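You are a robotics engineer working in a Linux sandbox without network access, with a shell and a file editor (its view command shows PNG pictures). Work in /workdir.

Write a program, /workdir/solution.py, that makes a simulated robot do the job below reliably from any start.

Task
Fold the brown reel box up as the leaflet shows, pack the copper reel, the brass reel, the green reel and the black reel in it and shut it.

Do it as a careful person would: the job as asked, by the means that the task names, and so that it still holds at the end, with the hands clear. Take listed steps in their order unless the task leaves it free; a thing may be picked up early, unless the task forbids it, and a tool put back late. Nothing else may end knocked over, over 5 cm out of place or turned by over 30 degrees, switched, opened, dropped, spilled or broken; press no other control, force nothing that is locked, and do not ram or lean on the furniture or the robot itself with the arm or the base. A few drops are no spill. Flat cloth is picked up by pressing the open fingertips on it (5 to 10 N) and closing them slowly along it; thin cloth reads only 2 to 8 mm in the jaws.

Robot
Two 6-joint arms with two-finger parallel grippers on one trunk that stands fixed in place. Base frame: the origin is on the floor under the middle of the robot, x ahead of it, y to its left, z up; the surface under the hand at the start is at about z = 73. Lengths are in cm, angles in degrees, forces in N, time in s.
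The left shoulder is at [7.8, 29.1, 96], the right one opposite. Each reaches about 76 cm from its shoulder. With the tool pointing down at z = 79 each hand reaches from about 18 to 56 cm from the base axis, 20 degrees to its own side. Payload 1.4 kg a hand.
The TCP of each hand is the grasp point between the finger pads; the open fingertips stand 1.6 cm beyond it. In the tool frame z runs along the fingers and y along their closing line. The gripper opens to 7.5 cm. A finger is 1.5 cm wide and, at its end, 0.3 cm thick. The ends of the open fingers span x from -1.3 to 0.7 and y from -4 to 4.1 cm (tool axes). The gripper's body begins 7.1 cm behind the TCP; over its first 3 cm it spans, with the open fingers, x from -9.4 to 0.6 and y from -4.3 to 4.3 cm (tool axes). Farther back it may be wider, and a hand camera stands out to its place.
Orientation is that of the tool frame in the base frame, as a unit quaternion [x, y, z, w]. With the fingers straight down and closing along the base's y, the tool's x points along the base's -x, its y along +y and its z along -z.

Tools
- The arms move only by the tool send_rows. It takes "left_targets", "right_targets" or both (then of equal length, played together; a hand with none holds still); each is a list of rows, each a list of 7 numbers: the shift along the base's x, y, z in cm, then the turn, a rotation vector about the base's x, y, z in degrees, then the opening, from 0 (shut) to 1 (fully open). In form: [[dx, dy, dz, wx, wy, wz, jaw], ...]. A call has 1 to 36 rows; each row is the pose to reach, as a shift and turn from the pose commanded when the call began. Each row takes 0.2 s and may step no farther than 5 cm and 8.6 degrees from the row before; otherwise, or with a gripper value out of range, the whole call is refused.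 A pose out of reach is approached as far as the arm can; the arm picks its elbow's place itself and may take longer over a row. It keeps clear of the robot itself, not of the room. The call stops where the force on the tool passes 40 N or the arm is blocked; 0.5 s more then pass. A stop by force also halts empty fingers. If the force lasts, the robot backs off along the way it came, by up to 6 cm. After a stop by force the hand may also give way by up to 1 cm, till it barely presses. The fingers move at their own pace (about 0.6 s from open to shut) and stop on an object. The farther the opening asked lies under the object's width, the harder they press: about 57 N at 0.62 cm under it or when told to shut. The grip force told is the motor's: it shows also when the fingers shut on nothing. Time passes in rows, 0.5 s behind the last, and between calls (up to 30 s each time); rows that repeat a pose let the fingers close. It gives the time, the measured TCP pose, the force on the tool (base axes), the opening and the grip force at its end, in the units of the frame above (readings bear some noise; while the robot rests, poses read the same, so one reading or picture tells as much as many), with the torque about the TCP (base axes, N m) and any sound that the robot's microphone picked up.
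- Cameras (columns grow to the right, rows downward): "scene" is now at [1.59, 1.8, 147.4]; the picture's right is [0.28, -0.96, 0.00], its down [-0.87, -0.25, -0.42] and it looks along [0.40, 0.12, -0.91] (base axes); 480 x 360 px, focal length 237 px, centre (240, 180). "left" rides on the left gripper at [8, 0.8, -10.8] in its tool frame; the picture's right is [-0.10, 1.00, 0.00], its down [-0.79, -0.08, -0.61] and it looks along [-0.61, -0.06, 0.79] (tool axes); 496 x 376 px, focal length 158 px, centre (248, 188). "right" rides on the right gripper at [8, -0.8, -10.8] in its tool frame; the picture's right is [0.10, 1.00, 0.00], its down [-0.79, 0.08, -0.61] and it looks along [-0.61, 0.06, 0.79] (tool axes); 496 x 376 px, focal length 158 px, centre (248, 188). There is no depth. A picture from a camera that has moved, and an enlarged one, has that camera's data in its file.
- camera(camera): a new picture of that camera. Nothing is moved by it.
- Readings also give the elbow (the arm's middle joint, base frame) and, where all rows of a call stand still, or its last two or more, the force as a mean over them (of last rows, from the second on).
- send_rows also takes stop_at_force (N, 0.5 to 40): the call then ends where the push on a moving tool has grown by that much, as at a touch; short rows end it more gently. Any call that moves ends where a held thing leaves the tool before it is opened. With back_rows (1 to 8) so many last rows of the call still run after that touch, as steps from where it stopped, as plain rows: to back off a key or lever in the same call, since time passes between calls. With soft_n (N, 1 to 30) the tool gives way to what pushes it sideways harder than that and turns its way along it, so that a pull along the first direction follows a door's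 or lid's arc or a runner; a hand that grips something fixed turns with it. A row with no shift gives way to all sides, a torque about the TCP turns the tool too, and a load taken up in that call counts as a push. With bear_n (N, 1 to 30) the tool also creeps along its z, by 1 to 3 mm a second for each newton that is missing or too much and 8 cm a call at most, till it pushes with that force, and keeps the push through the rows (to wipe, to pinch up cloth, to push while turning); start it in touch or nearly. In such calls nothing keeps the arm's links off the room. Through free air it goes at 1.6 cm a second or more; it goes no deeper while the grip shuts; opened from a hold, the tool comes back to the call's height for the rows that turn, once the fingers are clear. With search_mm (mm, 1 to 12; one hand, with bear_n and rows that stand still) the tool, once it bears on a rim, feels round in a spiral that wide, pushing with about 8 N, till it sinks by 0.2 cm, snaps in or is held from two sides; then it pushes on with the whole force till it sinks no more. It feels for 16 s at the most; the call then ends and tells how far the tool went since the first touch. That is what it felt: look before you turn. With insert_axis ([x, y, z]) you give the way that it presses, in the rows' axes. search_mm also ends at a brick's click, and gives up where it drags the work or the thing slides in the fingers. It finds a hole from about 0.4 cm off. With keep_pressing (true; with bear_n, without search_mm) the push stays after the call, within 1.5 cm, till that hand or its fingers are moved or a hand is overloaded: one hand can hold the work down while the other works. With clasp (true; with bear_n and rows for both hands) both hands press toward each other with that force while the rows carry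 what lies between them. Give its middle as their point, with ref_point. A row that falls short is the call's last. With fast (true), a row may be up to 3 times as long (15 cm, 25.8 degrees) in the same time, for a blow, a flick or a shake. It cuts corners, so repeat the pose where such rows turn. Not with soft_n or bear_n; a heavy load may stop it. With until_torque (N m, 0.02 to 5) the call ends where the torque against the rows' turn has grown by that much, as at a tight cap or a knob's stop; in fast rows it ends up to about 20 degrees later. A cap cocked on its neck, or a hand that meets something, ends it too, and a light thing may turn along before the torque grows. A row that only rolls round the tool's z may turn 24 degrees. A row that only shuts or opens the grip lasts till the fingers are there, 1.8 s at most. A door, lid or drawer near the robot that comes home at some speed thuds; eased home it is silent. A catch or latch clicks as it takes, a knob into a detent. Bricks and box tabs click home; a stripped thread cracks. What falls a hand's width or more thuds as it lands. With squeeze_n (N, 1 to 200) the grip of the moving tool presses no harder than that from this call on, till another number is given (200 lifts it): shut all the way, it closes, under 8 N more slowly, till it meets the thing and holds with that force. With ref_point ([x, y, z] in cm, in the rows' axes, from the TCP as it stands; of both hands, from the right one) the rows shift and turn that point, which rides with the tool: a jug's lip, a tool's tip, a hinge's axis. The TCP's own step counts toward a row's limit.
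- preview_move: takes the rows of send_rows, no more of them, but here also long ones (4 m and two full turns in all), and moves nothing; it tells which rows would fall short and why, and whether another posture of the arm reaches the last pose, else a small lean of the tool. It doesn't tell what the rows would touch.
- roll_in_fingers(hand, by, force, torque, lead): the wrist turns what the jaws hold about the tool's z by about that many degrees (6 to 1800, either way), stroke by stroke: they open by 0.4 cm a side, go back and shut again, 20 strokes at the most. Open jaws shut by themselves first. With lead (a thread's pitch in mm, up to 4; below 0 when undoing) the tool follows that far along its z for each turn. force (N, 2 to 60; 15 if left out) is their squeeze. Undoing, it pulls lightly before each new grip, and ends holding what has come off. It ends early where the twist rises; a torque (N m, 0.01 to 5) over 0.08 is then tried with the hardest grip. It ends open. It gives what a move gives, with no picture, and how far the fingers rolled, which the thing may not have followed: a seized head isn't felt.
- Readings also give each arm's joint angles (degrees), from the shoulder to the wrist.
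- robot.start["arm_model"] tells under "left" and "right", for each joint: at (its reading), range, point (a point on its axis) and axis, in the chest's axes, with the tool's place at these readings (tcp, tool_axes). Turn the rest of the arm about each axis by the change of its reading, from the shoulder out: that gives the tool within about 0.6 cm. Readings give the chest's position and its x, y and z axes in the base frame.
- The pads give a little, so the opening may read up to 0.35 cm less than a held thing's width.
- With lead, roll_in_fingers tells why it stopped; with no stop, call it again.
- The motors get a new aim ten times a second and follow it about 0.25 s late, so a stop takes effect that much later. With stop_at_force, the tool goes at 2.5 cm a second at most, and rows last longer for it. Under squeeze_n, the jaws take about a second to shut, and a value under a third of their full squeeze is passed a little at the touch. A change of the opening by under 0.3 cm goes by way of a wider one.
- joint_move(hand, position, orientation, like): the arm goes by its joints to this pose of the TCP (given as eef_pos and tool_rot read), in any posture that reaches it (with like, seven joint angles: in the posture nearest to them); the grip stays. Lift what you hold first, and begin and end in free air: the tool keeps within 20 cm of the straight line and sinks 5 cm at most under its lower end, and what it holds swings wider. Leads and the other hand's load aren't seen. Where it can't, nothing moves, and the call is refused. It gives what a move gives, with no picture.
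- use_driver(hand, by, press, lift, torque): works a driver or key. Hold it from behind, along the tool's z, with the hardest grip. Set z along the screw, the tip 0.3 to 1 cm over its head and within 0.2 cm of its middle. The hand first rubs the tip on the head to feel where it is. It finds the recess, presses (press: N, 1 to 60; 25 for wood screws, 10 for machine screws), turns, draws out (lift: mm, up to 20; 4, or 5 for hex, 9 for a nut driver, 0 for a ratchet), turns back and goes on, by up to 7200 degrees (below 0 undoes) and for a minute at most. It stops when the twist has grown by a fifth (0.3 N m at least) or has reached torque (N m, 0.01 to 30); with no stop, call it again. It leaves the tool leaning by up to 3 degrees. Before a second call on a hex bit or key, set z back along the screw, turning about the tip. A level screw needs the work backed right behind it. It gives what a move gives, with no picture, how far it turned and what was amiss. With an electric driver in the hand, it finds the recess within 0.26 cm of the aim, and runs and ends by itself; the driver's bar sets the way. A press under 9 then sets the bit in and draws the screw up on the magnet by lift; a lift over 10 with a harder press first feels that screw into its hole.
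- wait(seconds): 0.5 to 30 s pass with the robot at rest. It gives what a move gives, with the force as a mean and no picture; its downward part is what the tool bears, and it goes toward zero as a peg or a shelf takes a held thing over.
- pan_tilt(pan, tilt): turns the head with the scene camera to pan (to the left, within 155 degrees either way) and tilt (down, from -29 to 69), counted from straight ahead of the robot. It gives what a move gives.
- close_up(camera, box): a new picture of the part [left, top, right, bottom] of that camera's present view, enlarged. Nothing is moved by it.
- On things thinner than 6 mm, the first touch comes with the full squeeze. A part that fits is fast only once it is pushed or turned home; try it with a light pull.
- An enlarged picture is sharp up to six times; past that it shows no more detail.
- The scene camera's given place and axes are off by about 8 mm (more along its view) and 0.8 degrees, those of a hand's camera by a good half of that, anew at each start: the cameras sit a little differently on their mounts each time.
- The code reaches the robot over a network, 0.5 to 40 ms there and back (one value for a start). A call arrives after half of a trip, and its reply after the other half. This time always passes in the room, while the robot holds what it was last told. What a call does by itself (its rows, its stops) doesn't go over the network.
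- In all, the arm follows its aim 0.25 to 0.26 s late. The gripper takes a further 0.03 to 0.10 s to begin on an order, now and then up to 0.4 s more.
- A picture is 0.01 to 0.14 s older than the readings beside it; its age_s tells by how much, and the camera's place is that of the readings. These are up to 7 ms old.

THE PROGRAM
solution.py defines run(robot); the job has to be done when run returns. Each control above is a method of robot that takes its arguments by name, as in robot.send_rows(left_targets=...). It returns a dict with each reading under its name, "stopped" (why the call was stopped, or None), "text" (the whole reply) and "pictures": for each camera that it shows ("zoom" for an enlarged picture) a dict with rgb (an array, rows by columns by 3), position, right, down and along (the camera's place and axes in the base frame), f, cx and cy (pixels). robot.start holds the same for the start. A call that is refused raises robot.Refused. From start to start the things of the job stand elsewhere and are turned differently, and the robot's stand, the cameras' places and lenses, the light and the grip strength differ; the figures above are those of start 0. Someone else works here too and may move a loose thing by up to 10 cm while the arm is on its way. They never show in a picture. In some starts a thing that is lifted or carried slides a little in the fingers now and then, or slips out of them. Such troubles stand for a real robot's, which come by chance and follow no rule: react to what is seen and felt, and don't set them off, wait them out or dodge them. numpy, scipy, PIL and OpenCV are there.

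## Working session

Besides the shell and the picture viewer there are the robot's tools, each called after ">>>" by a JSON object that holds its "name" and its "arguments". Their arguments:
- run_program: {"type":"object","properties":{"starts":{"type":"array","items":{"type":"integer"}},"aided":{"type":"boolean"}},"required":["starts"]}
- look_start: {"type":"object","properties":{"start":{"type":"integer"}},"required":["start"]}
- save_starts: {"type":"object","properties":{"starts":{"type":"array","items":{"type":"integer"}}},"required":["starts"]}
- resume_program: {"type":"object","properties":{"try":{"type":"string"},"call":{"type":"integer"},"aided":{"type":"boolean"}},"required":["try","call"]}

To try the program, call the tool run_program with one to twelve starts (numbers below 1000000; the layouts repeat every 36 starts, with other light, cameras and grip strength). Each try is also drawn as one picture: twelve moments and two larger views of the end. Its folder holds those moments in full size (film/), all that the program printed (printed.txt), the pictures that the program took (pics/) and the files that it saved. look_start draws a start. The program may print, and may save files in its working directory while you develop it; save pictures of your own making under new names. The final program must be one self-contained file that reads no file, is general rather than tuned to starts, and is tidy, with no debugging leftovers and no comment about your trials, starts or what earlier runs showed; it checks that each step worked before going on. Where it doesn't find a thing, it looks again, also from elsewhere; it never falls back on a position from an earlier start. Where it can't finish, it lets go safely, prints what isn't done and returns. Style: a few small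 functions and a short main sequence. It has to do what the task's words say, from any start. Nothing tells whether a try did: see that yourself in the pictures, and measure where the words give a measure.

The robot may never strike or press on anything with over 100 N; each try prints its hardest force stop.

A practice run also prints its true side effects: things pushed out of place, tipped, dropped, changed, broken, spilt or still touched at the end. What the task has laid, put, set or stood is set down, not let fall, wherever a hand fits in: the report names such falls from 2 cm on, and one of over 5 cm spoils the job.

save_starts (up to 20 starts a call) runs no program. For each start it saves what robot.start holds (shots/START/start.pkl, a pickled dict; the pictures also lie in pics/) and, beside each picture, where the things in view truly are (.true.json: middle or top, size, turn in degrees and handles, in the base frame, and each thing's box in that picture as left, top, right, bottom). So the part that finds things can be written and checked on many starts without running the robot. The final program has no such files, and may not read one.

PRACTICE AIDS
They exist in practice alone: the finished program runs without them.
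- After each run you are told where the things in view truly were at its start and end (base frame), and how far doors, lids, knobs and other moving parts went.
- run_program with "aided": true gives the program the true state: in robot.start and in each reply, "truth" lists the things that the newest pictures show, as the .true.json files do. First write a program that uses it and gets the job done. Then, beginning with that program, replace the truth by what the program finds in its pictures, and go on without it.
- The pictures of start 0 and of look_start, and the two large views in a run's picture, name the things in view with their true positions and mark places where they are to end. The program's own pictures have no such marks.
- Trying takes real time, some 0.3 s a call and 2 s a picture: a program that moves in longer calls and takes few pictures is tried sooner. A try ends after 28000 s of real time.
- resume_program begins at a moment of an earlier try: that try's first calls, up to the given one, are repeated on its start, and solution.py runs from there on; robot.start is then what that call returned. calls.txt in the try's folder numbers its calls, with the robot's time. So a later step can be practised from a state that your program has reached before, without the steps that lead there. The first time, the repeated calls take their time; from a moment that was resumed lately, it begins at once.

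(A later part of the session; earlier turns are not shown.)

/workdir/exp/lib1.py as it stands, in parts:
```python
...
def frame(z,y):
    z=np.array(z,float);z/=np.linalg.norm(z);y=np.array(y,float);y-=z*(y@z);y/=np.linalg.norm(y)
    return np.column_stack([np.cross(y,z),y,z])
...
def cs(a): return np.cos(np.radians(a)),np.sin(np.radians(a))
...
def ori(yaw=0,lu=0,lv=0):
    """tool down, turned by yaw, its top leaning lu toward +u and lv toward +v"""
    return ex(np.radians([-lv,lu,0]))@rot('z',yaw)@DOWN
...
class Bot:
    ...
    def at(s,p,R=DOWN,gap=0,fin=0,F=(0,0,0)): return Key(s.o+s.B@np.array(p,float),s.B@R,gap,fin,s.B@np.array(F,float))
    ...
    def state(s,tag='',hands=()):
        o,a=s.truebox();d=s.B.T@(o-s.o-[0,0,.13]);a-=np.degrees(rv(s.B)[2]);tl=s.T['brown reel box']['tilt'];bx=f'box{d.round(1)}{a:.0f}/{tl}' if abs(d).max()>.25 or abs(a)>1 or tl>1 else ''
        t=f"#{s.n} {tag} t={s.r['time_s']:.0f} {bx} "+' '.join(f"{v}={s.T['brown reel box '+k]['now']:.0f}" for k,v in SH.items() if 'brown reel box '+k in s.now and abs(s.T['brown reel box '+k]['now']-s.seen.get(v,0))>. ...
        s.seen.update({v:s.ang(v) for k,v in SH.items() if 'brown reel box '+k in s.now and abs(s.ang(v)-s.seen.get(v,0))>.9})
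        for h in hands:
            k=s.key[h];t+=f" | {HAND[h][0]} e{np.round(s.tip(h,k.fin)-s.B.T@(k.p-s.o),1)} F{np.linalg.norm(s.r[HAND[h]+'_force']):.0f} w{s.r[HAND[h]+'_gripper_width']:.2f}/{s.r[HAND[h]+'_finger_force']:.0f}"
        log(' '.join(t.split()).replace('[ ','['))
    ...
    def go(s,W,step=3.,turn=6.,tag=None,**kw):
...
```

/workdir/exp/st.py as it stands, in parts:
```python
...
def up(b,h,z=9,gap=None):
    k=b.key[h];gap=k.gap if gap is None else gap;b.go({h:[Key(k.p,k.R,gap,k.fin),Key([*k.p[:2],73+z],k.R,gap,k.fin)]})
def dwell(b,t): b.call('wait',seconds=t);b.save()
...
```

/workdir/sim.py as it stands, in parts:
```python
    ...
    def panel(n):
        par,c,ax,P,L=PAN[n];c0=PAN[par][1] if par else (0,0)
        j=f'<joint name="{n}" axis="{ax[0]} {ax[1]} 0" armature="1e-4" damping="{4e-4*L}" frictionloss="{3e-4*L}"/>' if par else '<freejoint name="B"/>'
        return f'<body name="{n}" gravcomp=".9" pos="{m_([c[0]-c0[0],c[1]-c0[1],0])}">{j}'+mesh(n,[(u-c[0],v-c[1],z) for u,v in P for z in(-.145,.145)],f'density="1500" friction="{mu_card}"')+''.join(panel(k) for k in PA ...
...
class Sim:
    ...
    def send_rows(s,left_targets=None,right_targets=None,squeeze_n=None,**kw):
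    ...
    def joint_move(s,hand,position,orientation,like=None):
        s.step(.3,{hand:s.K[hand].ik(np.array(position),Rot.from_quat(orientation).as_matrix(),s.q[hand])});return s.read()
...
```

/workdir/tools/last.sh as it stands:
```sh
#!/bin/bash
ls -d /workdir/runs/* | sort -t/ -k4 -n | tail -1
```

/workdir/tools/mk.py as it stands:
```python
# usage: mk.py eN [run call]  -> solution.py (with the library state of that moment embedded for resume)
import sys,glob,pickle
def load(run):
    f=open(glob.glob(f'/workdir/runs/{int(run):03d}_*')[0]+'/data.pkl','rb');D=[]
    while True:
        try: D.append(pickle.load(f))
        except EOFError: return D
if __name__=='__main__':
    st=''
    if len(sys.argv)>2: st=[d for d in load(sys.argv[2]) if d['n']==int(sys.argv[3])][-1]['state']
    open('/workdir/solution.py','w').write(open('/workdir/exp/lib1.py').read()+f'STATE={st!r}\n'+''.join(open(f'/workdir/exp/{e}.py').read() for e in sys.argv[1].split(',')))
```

View /workdir/pics/m.png

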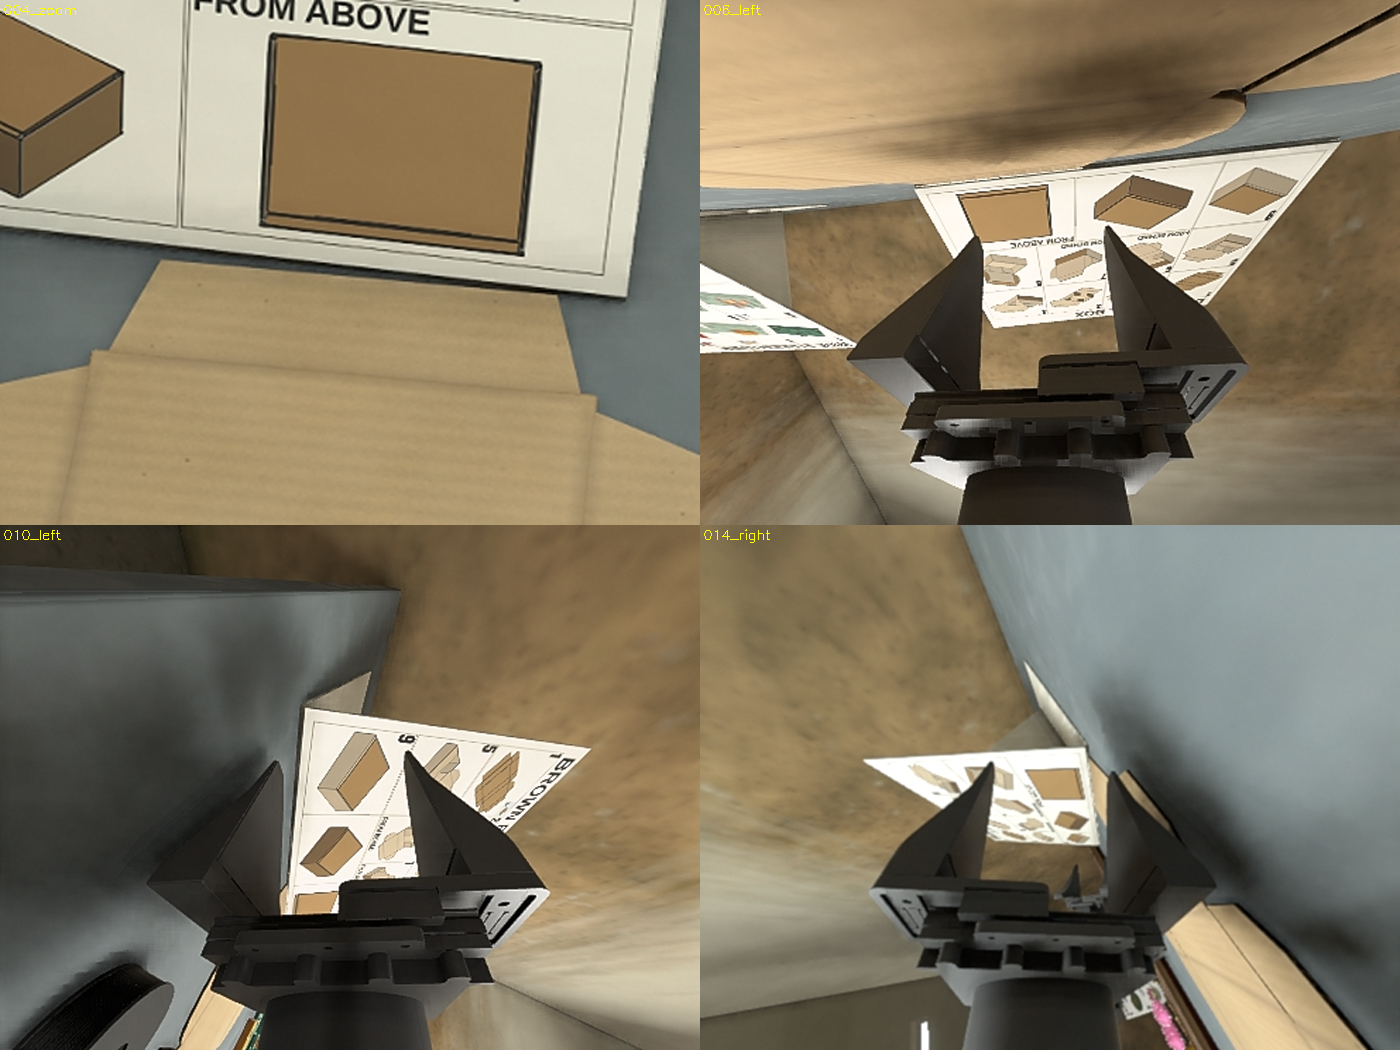

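```bash
cd /workdir
cat > exp/e7.py <<'E'
def run(robot):
    b=Bot(robot);h=1
    S=lambda n,z,Fn=0,Fz=0:b.at([-1,h*(9.15+n),z],ori(0,-5,h*12),0,0,[0,-h*Fn,Fz])
    A=lambda a,r=3.9,F=4:S(r*cs(a)[0]+.5*cs(a)[1],.15+r*cs(a)[1],F*cs(a)[1],F*cs(a)[0])
    for a,F,t in[(150,10,1),(160,15,1),(165,22,1),(165,22,6)]:
        b.go({h:[A(115,F=2),A(140,F=5),A(a,4.3,F=F)]},step=1.2,tag='fold');dwell(b,t);b.state(f'dwell {t}')
        b.go({h:[A(140,F=3),A(100,F=0),S(3,4)]},tag='off')
E
python3 tools/mk.py st,e7 25 14
```

```text
(no output)
```

>>> {"name": "resume_program", "arguments": {"try": "025_start0", "call": 14, "aided": true}}

```text
start 0: the program ran to its end; ended at 50 s after 12 calls; force stops 0; side effects: reel box is still touched; picture: runs/029_start0/film.png
truly, at the start (base frame, cm): brown reel box middle [38.1, 4.8, 73.1], turned -96.0 degrees; copper reel middle [19.8, -11.7, 74.0], turned -4.0 degrees; brown reel box inside top [38.3, 4.8, 73.3], turned -96.0 degrees; brass reel middle [21.8, 30.1, 74.0], turned -62.0 degrees; green reel middle [32.0, -16.0, 74.0], turned -86.0 degrees; black reel middle [53.9, 26.8, 74.0], turned -71.0 degrees; brown reel box right side middle [36.9, -6.9, 73.1], turned to 0.0 degrees (shut 90.0, open 0.0); brown reel box right front ear middle [27.7, -5.9, 73.1], turned to -0.0 degrees (shut 90.0, open 0.0); brown reel box right back ear middle [46.0, -7.8, 73.1], turned to 0.0 degrees (shut 90.0, open 0.0); brown reel box front wall middle [28.9, 5.7, 73.1], turned to -0.0 degrees (shut 90.0, open 0.0); brown reel box left front ear middle [30.1, 17.4, 73.1], turned to -0.0 degrees (shut 90.0, open 0.0); brown reel box wall top middle [26.1, 6.0, 73.1], turned to -0.0 degrees (shut 90.0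, open 0.0); brown reel box inner wall middle [23.2, 6.3, 73.1], turned to -0.0 degrees (shut 90.0, open 0.0); brown reel box left side middle [39.3, 16.4, 73.1], turned to 0.0 degrees (shut 90.0, open 0.0); brown reel box back wall middle [47.3, 3.8, 73.1], turned to -0.0 degrees (shut 90.0, open 0.0); brown reel box right lid wing middle [55.1, -7.7, 73.1], turned to 0.0 degrees (shut 90.0, open 0.0)
truly, at the end (base frame, cm): brown reel box middle [38.2, 4.9, 73.1], turned -96.0 degrees; copper reel middle [19.8, -11.7, 74.0], turned -4.0 degrees; brown reel box inside top [38.3, 4.9, 73.3], turned -96.0 degrees; brass reel middle [21.8, 30.1, 74.0], turned -62.0 degrees; green reel middle [32.0, -16.0, 74.0], turned -86.0 degrees; black reel middle [53.9, 26.8, 74.0], turned -71.0 degrees; brown reel box left side middle [39.1, 13.7, 75.7], turned to 96.2 degrees (shut 90.0, open 0.0); brown reel box left front ear middle [30.9, 16.6, 75.9], turned to -44.8 degrees (shut 90.0, open 0.0); brown reel box front wall middle [29.0, 5.9, 73.2], turned to 0.0 degrees (shut 90.0, open 0.0); brown reel box right side middle [37.0, -6.7, 73.1], turned to 0.1 degrees (shut 90.0, open 0.0); brown reel box right front ear middle [27.8, -5.8, 73.2], turned to 0.0 degrees (shut 90.0, open 0.0); brown reel box wall top middle [26.1, 6.2, 73.2], turned to -0.0 degrees (shut 90.0, open 0.0); brown reel box left back ear middle [47.6, 14.9, 75.9], turned to -44.8 degrees (shut 90.0, open 0.0); brown reel box inner wall middle [23.3, 6.5, 73.2], turned to -0.0 degrees (shut 90.0, open 0.0); brown reel box back wall middle [47.3, 3.9, 73.1], turned to 0.0 degrees (shut 90.0, open 0.0); brown reel box right back ear middle [46.1, -7.7, 73.2], turned to 0.4 degrees (shut 90.0, open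 0.0)
truly, parts that move: brown reel box right side turns from 90 (shut) to 0 (open) degrees: 0 at the start, 0 to 0.1 on the way, 0.1 at the end; brown reel box right front ear turns from 90 (shut) to 0 (open) degrees: -0 at the start, -0 to -0 on the way, 0 at the end; brown reel box right back ear turns from 90 (shut) to 0 (open) degrees: 0 at the start, 0 to 0.4 on the way, 0.4 at the end; brown reel box front wall turns from 90 (shut) to 0 (open) degrees: -0 at the start, -0 to 0.1 on the way, 0 at the end; brown reel box left front ear turns from 90 (shut) to 0 (open) degrees: -0 at the start, -78.9 to -0 on the way, -44.8 at the end; brown reel box wall top turns from 90 (shut) to 0 (open) degrees: -0 at the start, -0 to -0 on the way, -0 at the end; brown reel box inner wall turns from 90 (shut) to 0 (open) degrees: -0 at the start, -0 to -0 on the way, -0 at the end; brown reel box left side turns from 90 (shut) to 0 (open) degrees: 0 at the start, 0 to 161.3 on the way, 96.2 at the end
```

```bash
cd /workdir; cut -c1-200 $(tools/last.sh)/log.txt | grep -v anchor
```

```text
#15 fold t=25 LS=140 LF=-10 LB=-10 | l e[-0.2 0.7 0.2] F12 w0.00/39
#16 dwell 1 t=26 LS=143 LF=-18 LB=-18
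#17 off t=28 LS=78 LF=-4 LB=-4 | l e[-0.1 -0.1 -0.1] F1 w0.00/40
#18 fold t=30 LS=146 LF=-22 LB=-22 | l e[-0.2 0.9 0.5] F22 w0.00/40
#19 dwell 1 t=32 LS=152 LF=-48 LB=-48
#20 off t=33 LS=86 LF=-26 LB=-26 | l e[-0.1 0.2 -0.1] F2 w0.00/40
#21 fold t=36 LS=161 LF=-76 LB=-76 | l e[-0.2 0.6 -0.1] F24 w0.00/40
#22 dwell 1 t=37 LF=-78 LB=-78
#23 off t=39 LS=92 LF=-40 LB=-40 | l e[-0.2 0.2 -0. ] F2 w0.00/40
#24 fold t=42 LS=161 LF=-79 LB=-79 | l e[-0.1 0.6 -0. ] F26 w0.00/40
#25 dwell 6 t=48
#26 off t=50 LS=96 LF=-45 LB=-45 | l e[-0.3 0.1 0.1] F3 w0.00/40
```

```bash
cd /workdir && mkdir -p src
python3 - <<'E'
import pickle
d=pickle.load(open('/workdir/shots/3/start.pkl','rb'));print([k for k in d]);print(d['chest position'],d['chest axes'],d['head pan, tilt']);print({k:(v if k!='rgb' else v.shape) for k,v in d['pictures']['left'].items()});print(d['text'][-600:])
print([pickle.load(open(f'/workdir/shots/{s}/start.pkl','rb'))['chest position'][2] for s in range(0,36,5)])
E
cat > src/10_core.py <<'E'
"""Folds the reel box from its flat blank, packs the four reels and shuts the lid.

Lengths are in cm, angles in degrees, forces in N. The box frame lies on the table under the middle
of the box's floor: u points to the lid, v to the left, z up. A hand is LEFT (+1) or RIGHT (-1).
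"""
import cv2
import numpy as np
from scipy.ndimage import map_coordinates
from scipy.optimize import least_squares
from scipy.spatial.transform import Rotation

LEFT, RIGHT = 1, -1
HANDS = {LEFT: "left", RIGHT: "right"}
TABLE = 73.0


class GiveUp(Exception):
    """A step could not be done."""


# ---------------------------------------------------------------- geometry

def sin(angle):
    return np.sin(np.radians(angle))


def cos(angle):
    return np.cos(np.radians(angle))


def turn(x=0.0, y=0.0, z=0.0):
    return cv2.Rodrigues(np.radians([x, y, z], dtype=float))[0]


def rotvec(matrix):
    return Rotation.from_matrix(matrix).as_rotvec(degrees=True)


def tool(yaw=0.0, ahead=0.0, left=0.0):
    """The tool pointing down, turned by yaw, its top leaning ahead and to the left."""
    return turn(-left, ahead) @ turn(z=yaw) @ np.diag([-1.0, 1.0, -1.0])


class Frame:
    """A place and a turn in the robot's base frame."""

    def __init__(self, origin, axes=np.eye(3)):
        self.origin, self.axes = np.array(origin, float), axes

    def point(self, local):
        return self.origin + np.asarray(local, float) @ self.axes.T

    def local(self, point):
        return (np.asarray(point, float) - self.origin) @ self.axes

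    def hinged(self, pivot, rotation):
        return Frame(self.point(pivot - rotation @ pivot), self.axes @ rotation)

    def key(self, tip, axes=tool(), gap=0.0, finger=0, push=(0, 0, 0), pace=4.5):
        """A waypoint for the tip of one finger (+1 or -1 along the tool's y, 0 for between both).

        push is the force that it exerts there, pace the way per row that leads there.
        """
        axes = self.axes @ axes
        top = -axes[:, 2]
        lean = top[:2] * np.degrees(np.arccos(min(top[2], 1.0))) / max(np.hypot(*top[:2]), 1e-9)
        closing = turn(lean[1], -lean[0]) @ axes[:, 1]
        yaw = np.degrees(np.arctan2(-closing[0], closing[1]))
        return np.r_[self.point(tip), yaw, lean, gap, finger, self.axes @ push, pace]


WORLD = Frame([0, 0, TABLE])
TIP, TURN, GAP, FINGER, PUSH, PACE = slice(0, 3), slice(3, 6), 6, 7, slice(8, 11), 11


# ---------------------------------------------------------------- the arms

JOINTS = [0, 1, 3, 4, 5, 6]
STIFFNESS = np.array([80, 80, 80, 10, 10, 10.0])              # N m per radian
FRICTION_LAG = np.radians([0.36, 0.8, 0.56, 0.4, 0.72, 0.4])
SAG = np.radians([0, 1.2, 1.5, 4, 6, 0])                      # per metre of the hand's lever
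HAND_CENTRE = np.array([-4.0, 0.0, -11.0])


class Arm:
    """One soft arm: its kinematics, and the command that brings it to a waypoint."""

    def __init__(self, name, start):
        model, chest = start["arm_model"][name], np.array(start["chest position"])
        self.name = name
        self.zero = np.radians(model["at"])[JOINTS]
        self.limits = np.radians(model["range"])[JOINTS].T
        self.points = np.array(model["point"])[JOINTS] + chest
        self.axes = np.array(model["axis"])[JOINTS]
        self.tcp = Frame(model["tcp"] + chest, turn(*rotvec(np.array(model["tool_axes"]).T)))
        self.offsets = np.zeros(6)
        self.restart(start, start[name + "_gripper_width"])

    def joints(self, reading):
        return np.radians(reading[self.name + "_joint angles"])[JOINTS]

    def restart(self, reading, gap):
        """Takes the measured pose as the commanded one."""
        self.command = Frame(reading[self.name + "_eef_pos"],
                             Rotation.from_quat(reading[self.name + "_tool_rot"]).as_matrix())
        self.q, self.drag = self.joints(reading), np.zeros(6)
        true = self.true_pose(self.q)
        self.key = Frame(true.point([-0.15, 0, 1.6])).key([0, 0, 0], true.axes, gap)

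    def forward(self, q):
        """The tool's frame and its Jacobian (metres)."""
        link, axes, points = Frame([0, 0, 0]), [], []
        for axis, point, angle in zip(self.axes, self.points, np.degrees(q - self.zero)):
            axes.append(link.axes @ axis)
            points.append(link.point(point))
            link = link.hinged(point, turn(*axis * angle))
        pose = Frame(link.point(self.tcp.origin), link.axes @ self.tcp.axes)
        return pose, np.vstack([np.cross(axes, pose.origin - points).T / 100, np.transpose(axes)])

    def inverse(self, goal, q):
        for _ in range(30):
            pose, jacobian = self.forward(q)
            miss = np.r_[(goal.origin - pose.origin) / 100, np.radians(rotvec(goal.axes @ pose.axes.T))]
            if abs(miss).max() < 1e-4:
                break
            step = np.linalg.solve(jacobian.T @ jacobian + 1e-5 * np.eye(6), jacobian.T @ miss)
            q = q + step * min(1, 0.4 / abs(step).max())
            q[2] = max(q[2], 0.3)
        return q

    def error(self, q):
        """How far the joints truly stand from their readings."""
        pose, jacobian = self.forward(q)
        weight = np.r_[0, 0, -1, np.cross(pose.axes @ HAND_CENTRE, [0, 0, -1]) / 100]
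        return self.offsets + SAG * (jacobian.T @ weight)

    def true_pose(self, q):
        return self.forward(q + self.error(q))[0]

    def aim(self, key):
        """The command under which the fingertip reaches the waypoint and pushes as asked."""
        axes = tool(*key[TURN])
        lever = axes @ [-0.15, key[FINGER] * key[GAP] / 2, 1.6]
        q = self.inverse(Frame(key[TIP] - lever, axes), self.q)
        self.drag = np.clip(self.drag + (q - self.q) / np.radians(0.4), -1, 1)
        self.q = q
        torque = self.forward(q)[1].T @ np.r_[key[PUSH], np.cross(lever, key[PUSH]) / 100]
        q = q - self.error(q) + torque / STIFFNESS + FRICTION_LAG * self.drag
        return self.forward(np.clip(q, self.limits[0] + 0.02, self.limits[1] - 0.02))[0]


def rows_between(a, b):
    """How many rows the way from one waypoint to the next takes."""
    way = np.linalg.norm(b[TIP] - a[TIP]) + abs(b[FINGER] * b[GAP] - a[FINGER] * a[GAP]) / 4
    swing = np.linalg.norm(rotvec(tool(*b[TURN]) @ tool(*a[TURN]).T))
    load = np.linalg.norm(b[PUSH] - a[PUSH])
    return int(np.ceil(max(way / b[PACE], max(swing, abs(b[3] - a[3])) / min(7.5, 4 * b[PACE]), load / 6, 1) - 1e-6))


def pieces(a, b):
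    """Into how many rows a step of the command has to be cut."""
    return int(max(np.linalg.norm(b.origin - a.origin) / 4.9, np.linalg.norm(rotvec(b.axes @ a.axes.T)) / 8.5)) + 1


def blend(a, b, share):
    return Frame(a.origin + (b.origin - a.origin) * share, turn(*rotvec(b.axes @ a.axes.T) * share) @ a.axes)


class Hands:
    """Moves both arms through waypoints."""

    def __init__(self, robot):
        self.robot, self.reading = robot, robot.start
        self.arms = {hand: Arm(name, robot.start) for hand, name in HANDS.items()}

    def width(self, hand):
        return self.reading[HANDS[hand] + "_gripper_width"]

    def commands(self, paths):
        """Row by row, the commanded pose and opening of each hand."""
        arms = {hand: self.arms[hand] for hand in paths}
        last = {hand: arm.command for hand, arm in arms.items()}
        for index in range(max(map(len, paths.values()))):
            goals = {hand: path[min(index, len(path) - 1)] for hand, path in paths.items()}
            count = max(rows_between(arms[hand].key, goals[hand]) for hand in arms)
            for share in np.arange(1, count + 1) / count:
                keys = {hand: arm.key + (goals[hand] - arm.key) * share for hand, arm in arms.items()}
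                aims = {hand: arm.aim(keys[hand]) for hand, arm in arms.items()}
                cuts = max(pieces(last[hand], aims[hand]) for hand in arms)
                for cut in range(1, cuts + 1):
                    yield {hand: (blend(last[hand], aims[hand], cut / cuts), keys[hand][GAP]) for hand in arms}
                last = aims
            for hand, arm in arms.items():
                arm.key = goals[hand]

    def move_both(self, paths, **options):
        """Plays the waypoints of one or both hands together. Tells whether they got through."""
        steps = list(self.commands(paths))
        for first in range(0, len(steps), 36):
            part, targets = steps[first:first + 36], {}
            for hand in paths:
                begin = self.arms[hand].command
                targets[HANDS[hand] + "_targets"] = [
                    np.r_[pose.origin - begin.origin, rotvec(pose.axes @ begin.axes.T), np.clip(gap / 7.5, 0, 1)].tolist()
                    for pose, gap in (step[hand] for step in part)]
                self.arms[hand].command = part[-1][hand][0]
            self.reading = self.robot.send_rows(**targets, **options)
            if self.reading["stopped"] or "out of reach" in self.reading["text"]:
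                for hand in paths:
                    self.arms[hand].restart(self.reading, min(self.width(hand), part[0][hand][1]))
                return False
        return True

    def move(self, hand, *path, **options):
        return self.move_both({hand: path}, **options)

    def anchor(self, hand):
        """Sets the commanded pose anew, as stops and releases shift it unseen."""
        arm = self.arms[hand]
        try:
            self.reading = self.robot.joint_move(
                hand=arm.name, position=arm.command.origin.tolist(), like=self.reading[arm.name + "_joint angles"],
                orientation=Rotation.from_matrix(arm.command.axes).as_quat().tolist())
        except self.robot.Refused:
            pass

    def wait(self, seconds):
        self.reading = self.robot.wait(seconds=seconds)

    def eased(self, hand, gap=None, back=0.0, rise=0.0):
        """The hand's last waypoint without its push, drawn back along the fingers and raised."""
        key = self.arms[hand].key.copy()
        key[TIP] += np.array([0, 0, rise]) - back * tool(*key[TURN])[:, 2]
        key[PUSH], key[PACE] = 0, 3
        key[GAP] = key[GAP] if gap is None else gap
        return key


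def parked(hand, gap=7.5):
    return WORLD.key([30, 30 * hand, 17], gap=gap)
E
cat > src/20_blank.py <<'E'


# ---------------------------------------------------------------- the blank

CARD = 0.3
SIDE, EAR, WALL = 9.15, 6.32, 5.1
FRONT, TOP, INNER, FRONT_EDGE = -6.67, -11.78, -12.45, -17.3
BACK, LID, FLAP, FLAP_EDGE, WING = 6.64, 11.76, 24.05, 28.45, 8.7


def strip(near, far, half, far_half=None):
    return [(near, -half), (near, half), (far, far_half or half), (far, -(far_half or half))]


def make_panels():
    """Each panel's parent, a point on its crease, the crease's axis and its outline in the flat blank."""
    panels = {"floor": (None, (0, 0), (0, 0), strip(FRONT, BACK, SIDE)),
              "front": ("floor", (FRONT, 0), (0, 1), strip(FRONT, TOP, 9.2)),
              "top": ("front", (TOP, 0), (0, 1), strip(TOP, INNER, 8.8)),
              "inner": ("top", (INNER, 0), (0, 1), strip(INNER, FRONT_EDGE, 8.8, 8.5)),
              "back": ("floor", (BACK, 0), (0, -1), strip(BACK, LID, SIDE)),
              "lid": ("back", (LID, 0), (0, -1), strip(LID, FLAP, WING)),
              "flap": ("lid", (FLAP, 0), (0, -1), strip(FLAP, FLAP_EDGE, 8.2, 7))}
    side = np.array([(-EAR, SIDE), (EAR, SIDE), (EAR, SIDE + WALL), (-EAR, SIDE + WALL)])
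    ear = np.array([(EAR, 9.5), (EAR, 14), (10.3, 14), (12.25, 12.97), (12.25, 9.5)])
    wing = np.array([(23.5, WING), (12.45, WING), (12.65, 9.6), (13.15, 10.3), (13.95, 11.05), (15.5, 12.1),
                     (17.3, 12.97), (21.8, 12.97)])
    for hand in HANDS:
        panels["side", hand] = ("floor", (0, SIDE * hand), (hand, 0), side * [1, hand])
        panels["wing", hand] = ("lid", (LID, WING * hand), (hand, 0), wing * [1, hand])
        for end in (-1, 1):
            panels["ear", hand, end] = (("side", hand), (EAR * end, 0), (0, -end), ear * [end, hand])
    return panels


PANELS = make_panels()


def panel_frame(box, name, folds):
    """The frame that carries the flat blank's coordinates along with a panel."""
    parent, pivot, axis, _ = PANELS[name]
    if parent is None:
        return box
    return panel_frame(box, parent, folds).hinged(np.r_[pivot, CARD / 2], turn(*np.multiply(axis, folds.get(name, 0))))
E
```

```text
['stopped', 'text', 'time_s', 'left_eef_pos', 'left_tool_rot', 'left_force', 'left_torque', 'left_gripper_width', 'left_finger_force', 'left_joint angles', 'left_elbow', 'right_eef_pos', 'right_tool_rot', 'right_force', 'right_torque', 'right_gripper_width', 'right_finger_force', 'right_joint angles', 'right_elbow', 'chest position', 'chest axes', 'head pan, tilt', 'pictures', 'arm_model']
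[-0.01, -0.01, 95.98] [[1.0, -0.0002, 0.0], [0.0002, 1.0, 0.0], [0.0, 0.0, 1.0]] [-12.0, 58.0]
{'position': array([ 24.59,   7.8 , 105.07]), 'right': array([ 0.1026,  0.9947, -0.0096]), 'down': array([ 0.7845, -0.075 ,  0.6156]), 'along': array([ 0.6116, -0.0707, -0.788 ]), 'f': 157.8, 'cx': 248.0, 'cy': 188.0, 'age_s': 0.021, 'rgb': (376, 496, 3)}
que: [-0.04, -0.02, 0.0]
left_gripper_width: 7.51
left_finger_force: 0.1
left_joint angles: [36.7, 25.6, 0.0, 81.5, 72.5, 89.6, 36.4]
left_elbow: [16.91, 22.25, 119.69]
right_eef_pos: [28.28, -17.68, 100.37]
right_tool_rot: [0.0, 1.0, 0.004, -0.001]
right_force: [0.3, -0.7, -0.5]
right_torque: [0.0, -0.01, -0.02]
right_gripper_width: 7.49
right_finger_force: 0.0
right_joint angles: [24.5, 4.8, 0.0, 94.1, 80.9, 89.6, 24.5]
right_elbow: [9.79, -27.99, 122.43]
chest position: [-0.01, -0.01, 95.98]
chest axes: [[1.0, -0.0002, 0.0], [0.0002, 1.0, 0.0], [0.0, 0.0, 1.0]]
head pan, tilt: [-12.0, 58.0]
[96.02, 96.0, 96.01, 95.98, 96.02, 96.01, 96.0, 96.0]
```

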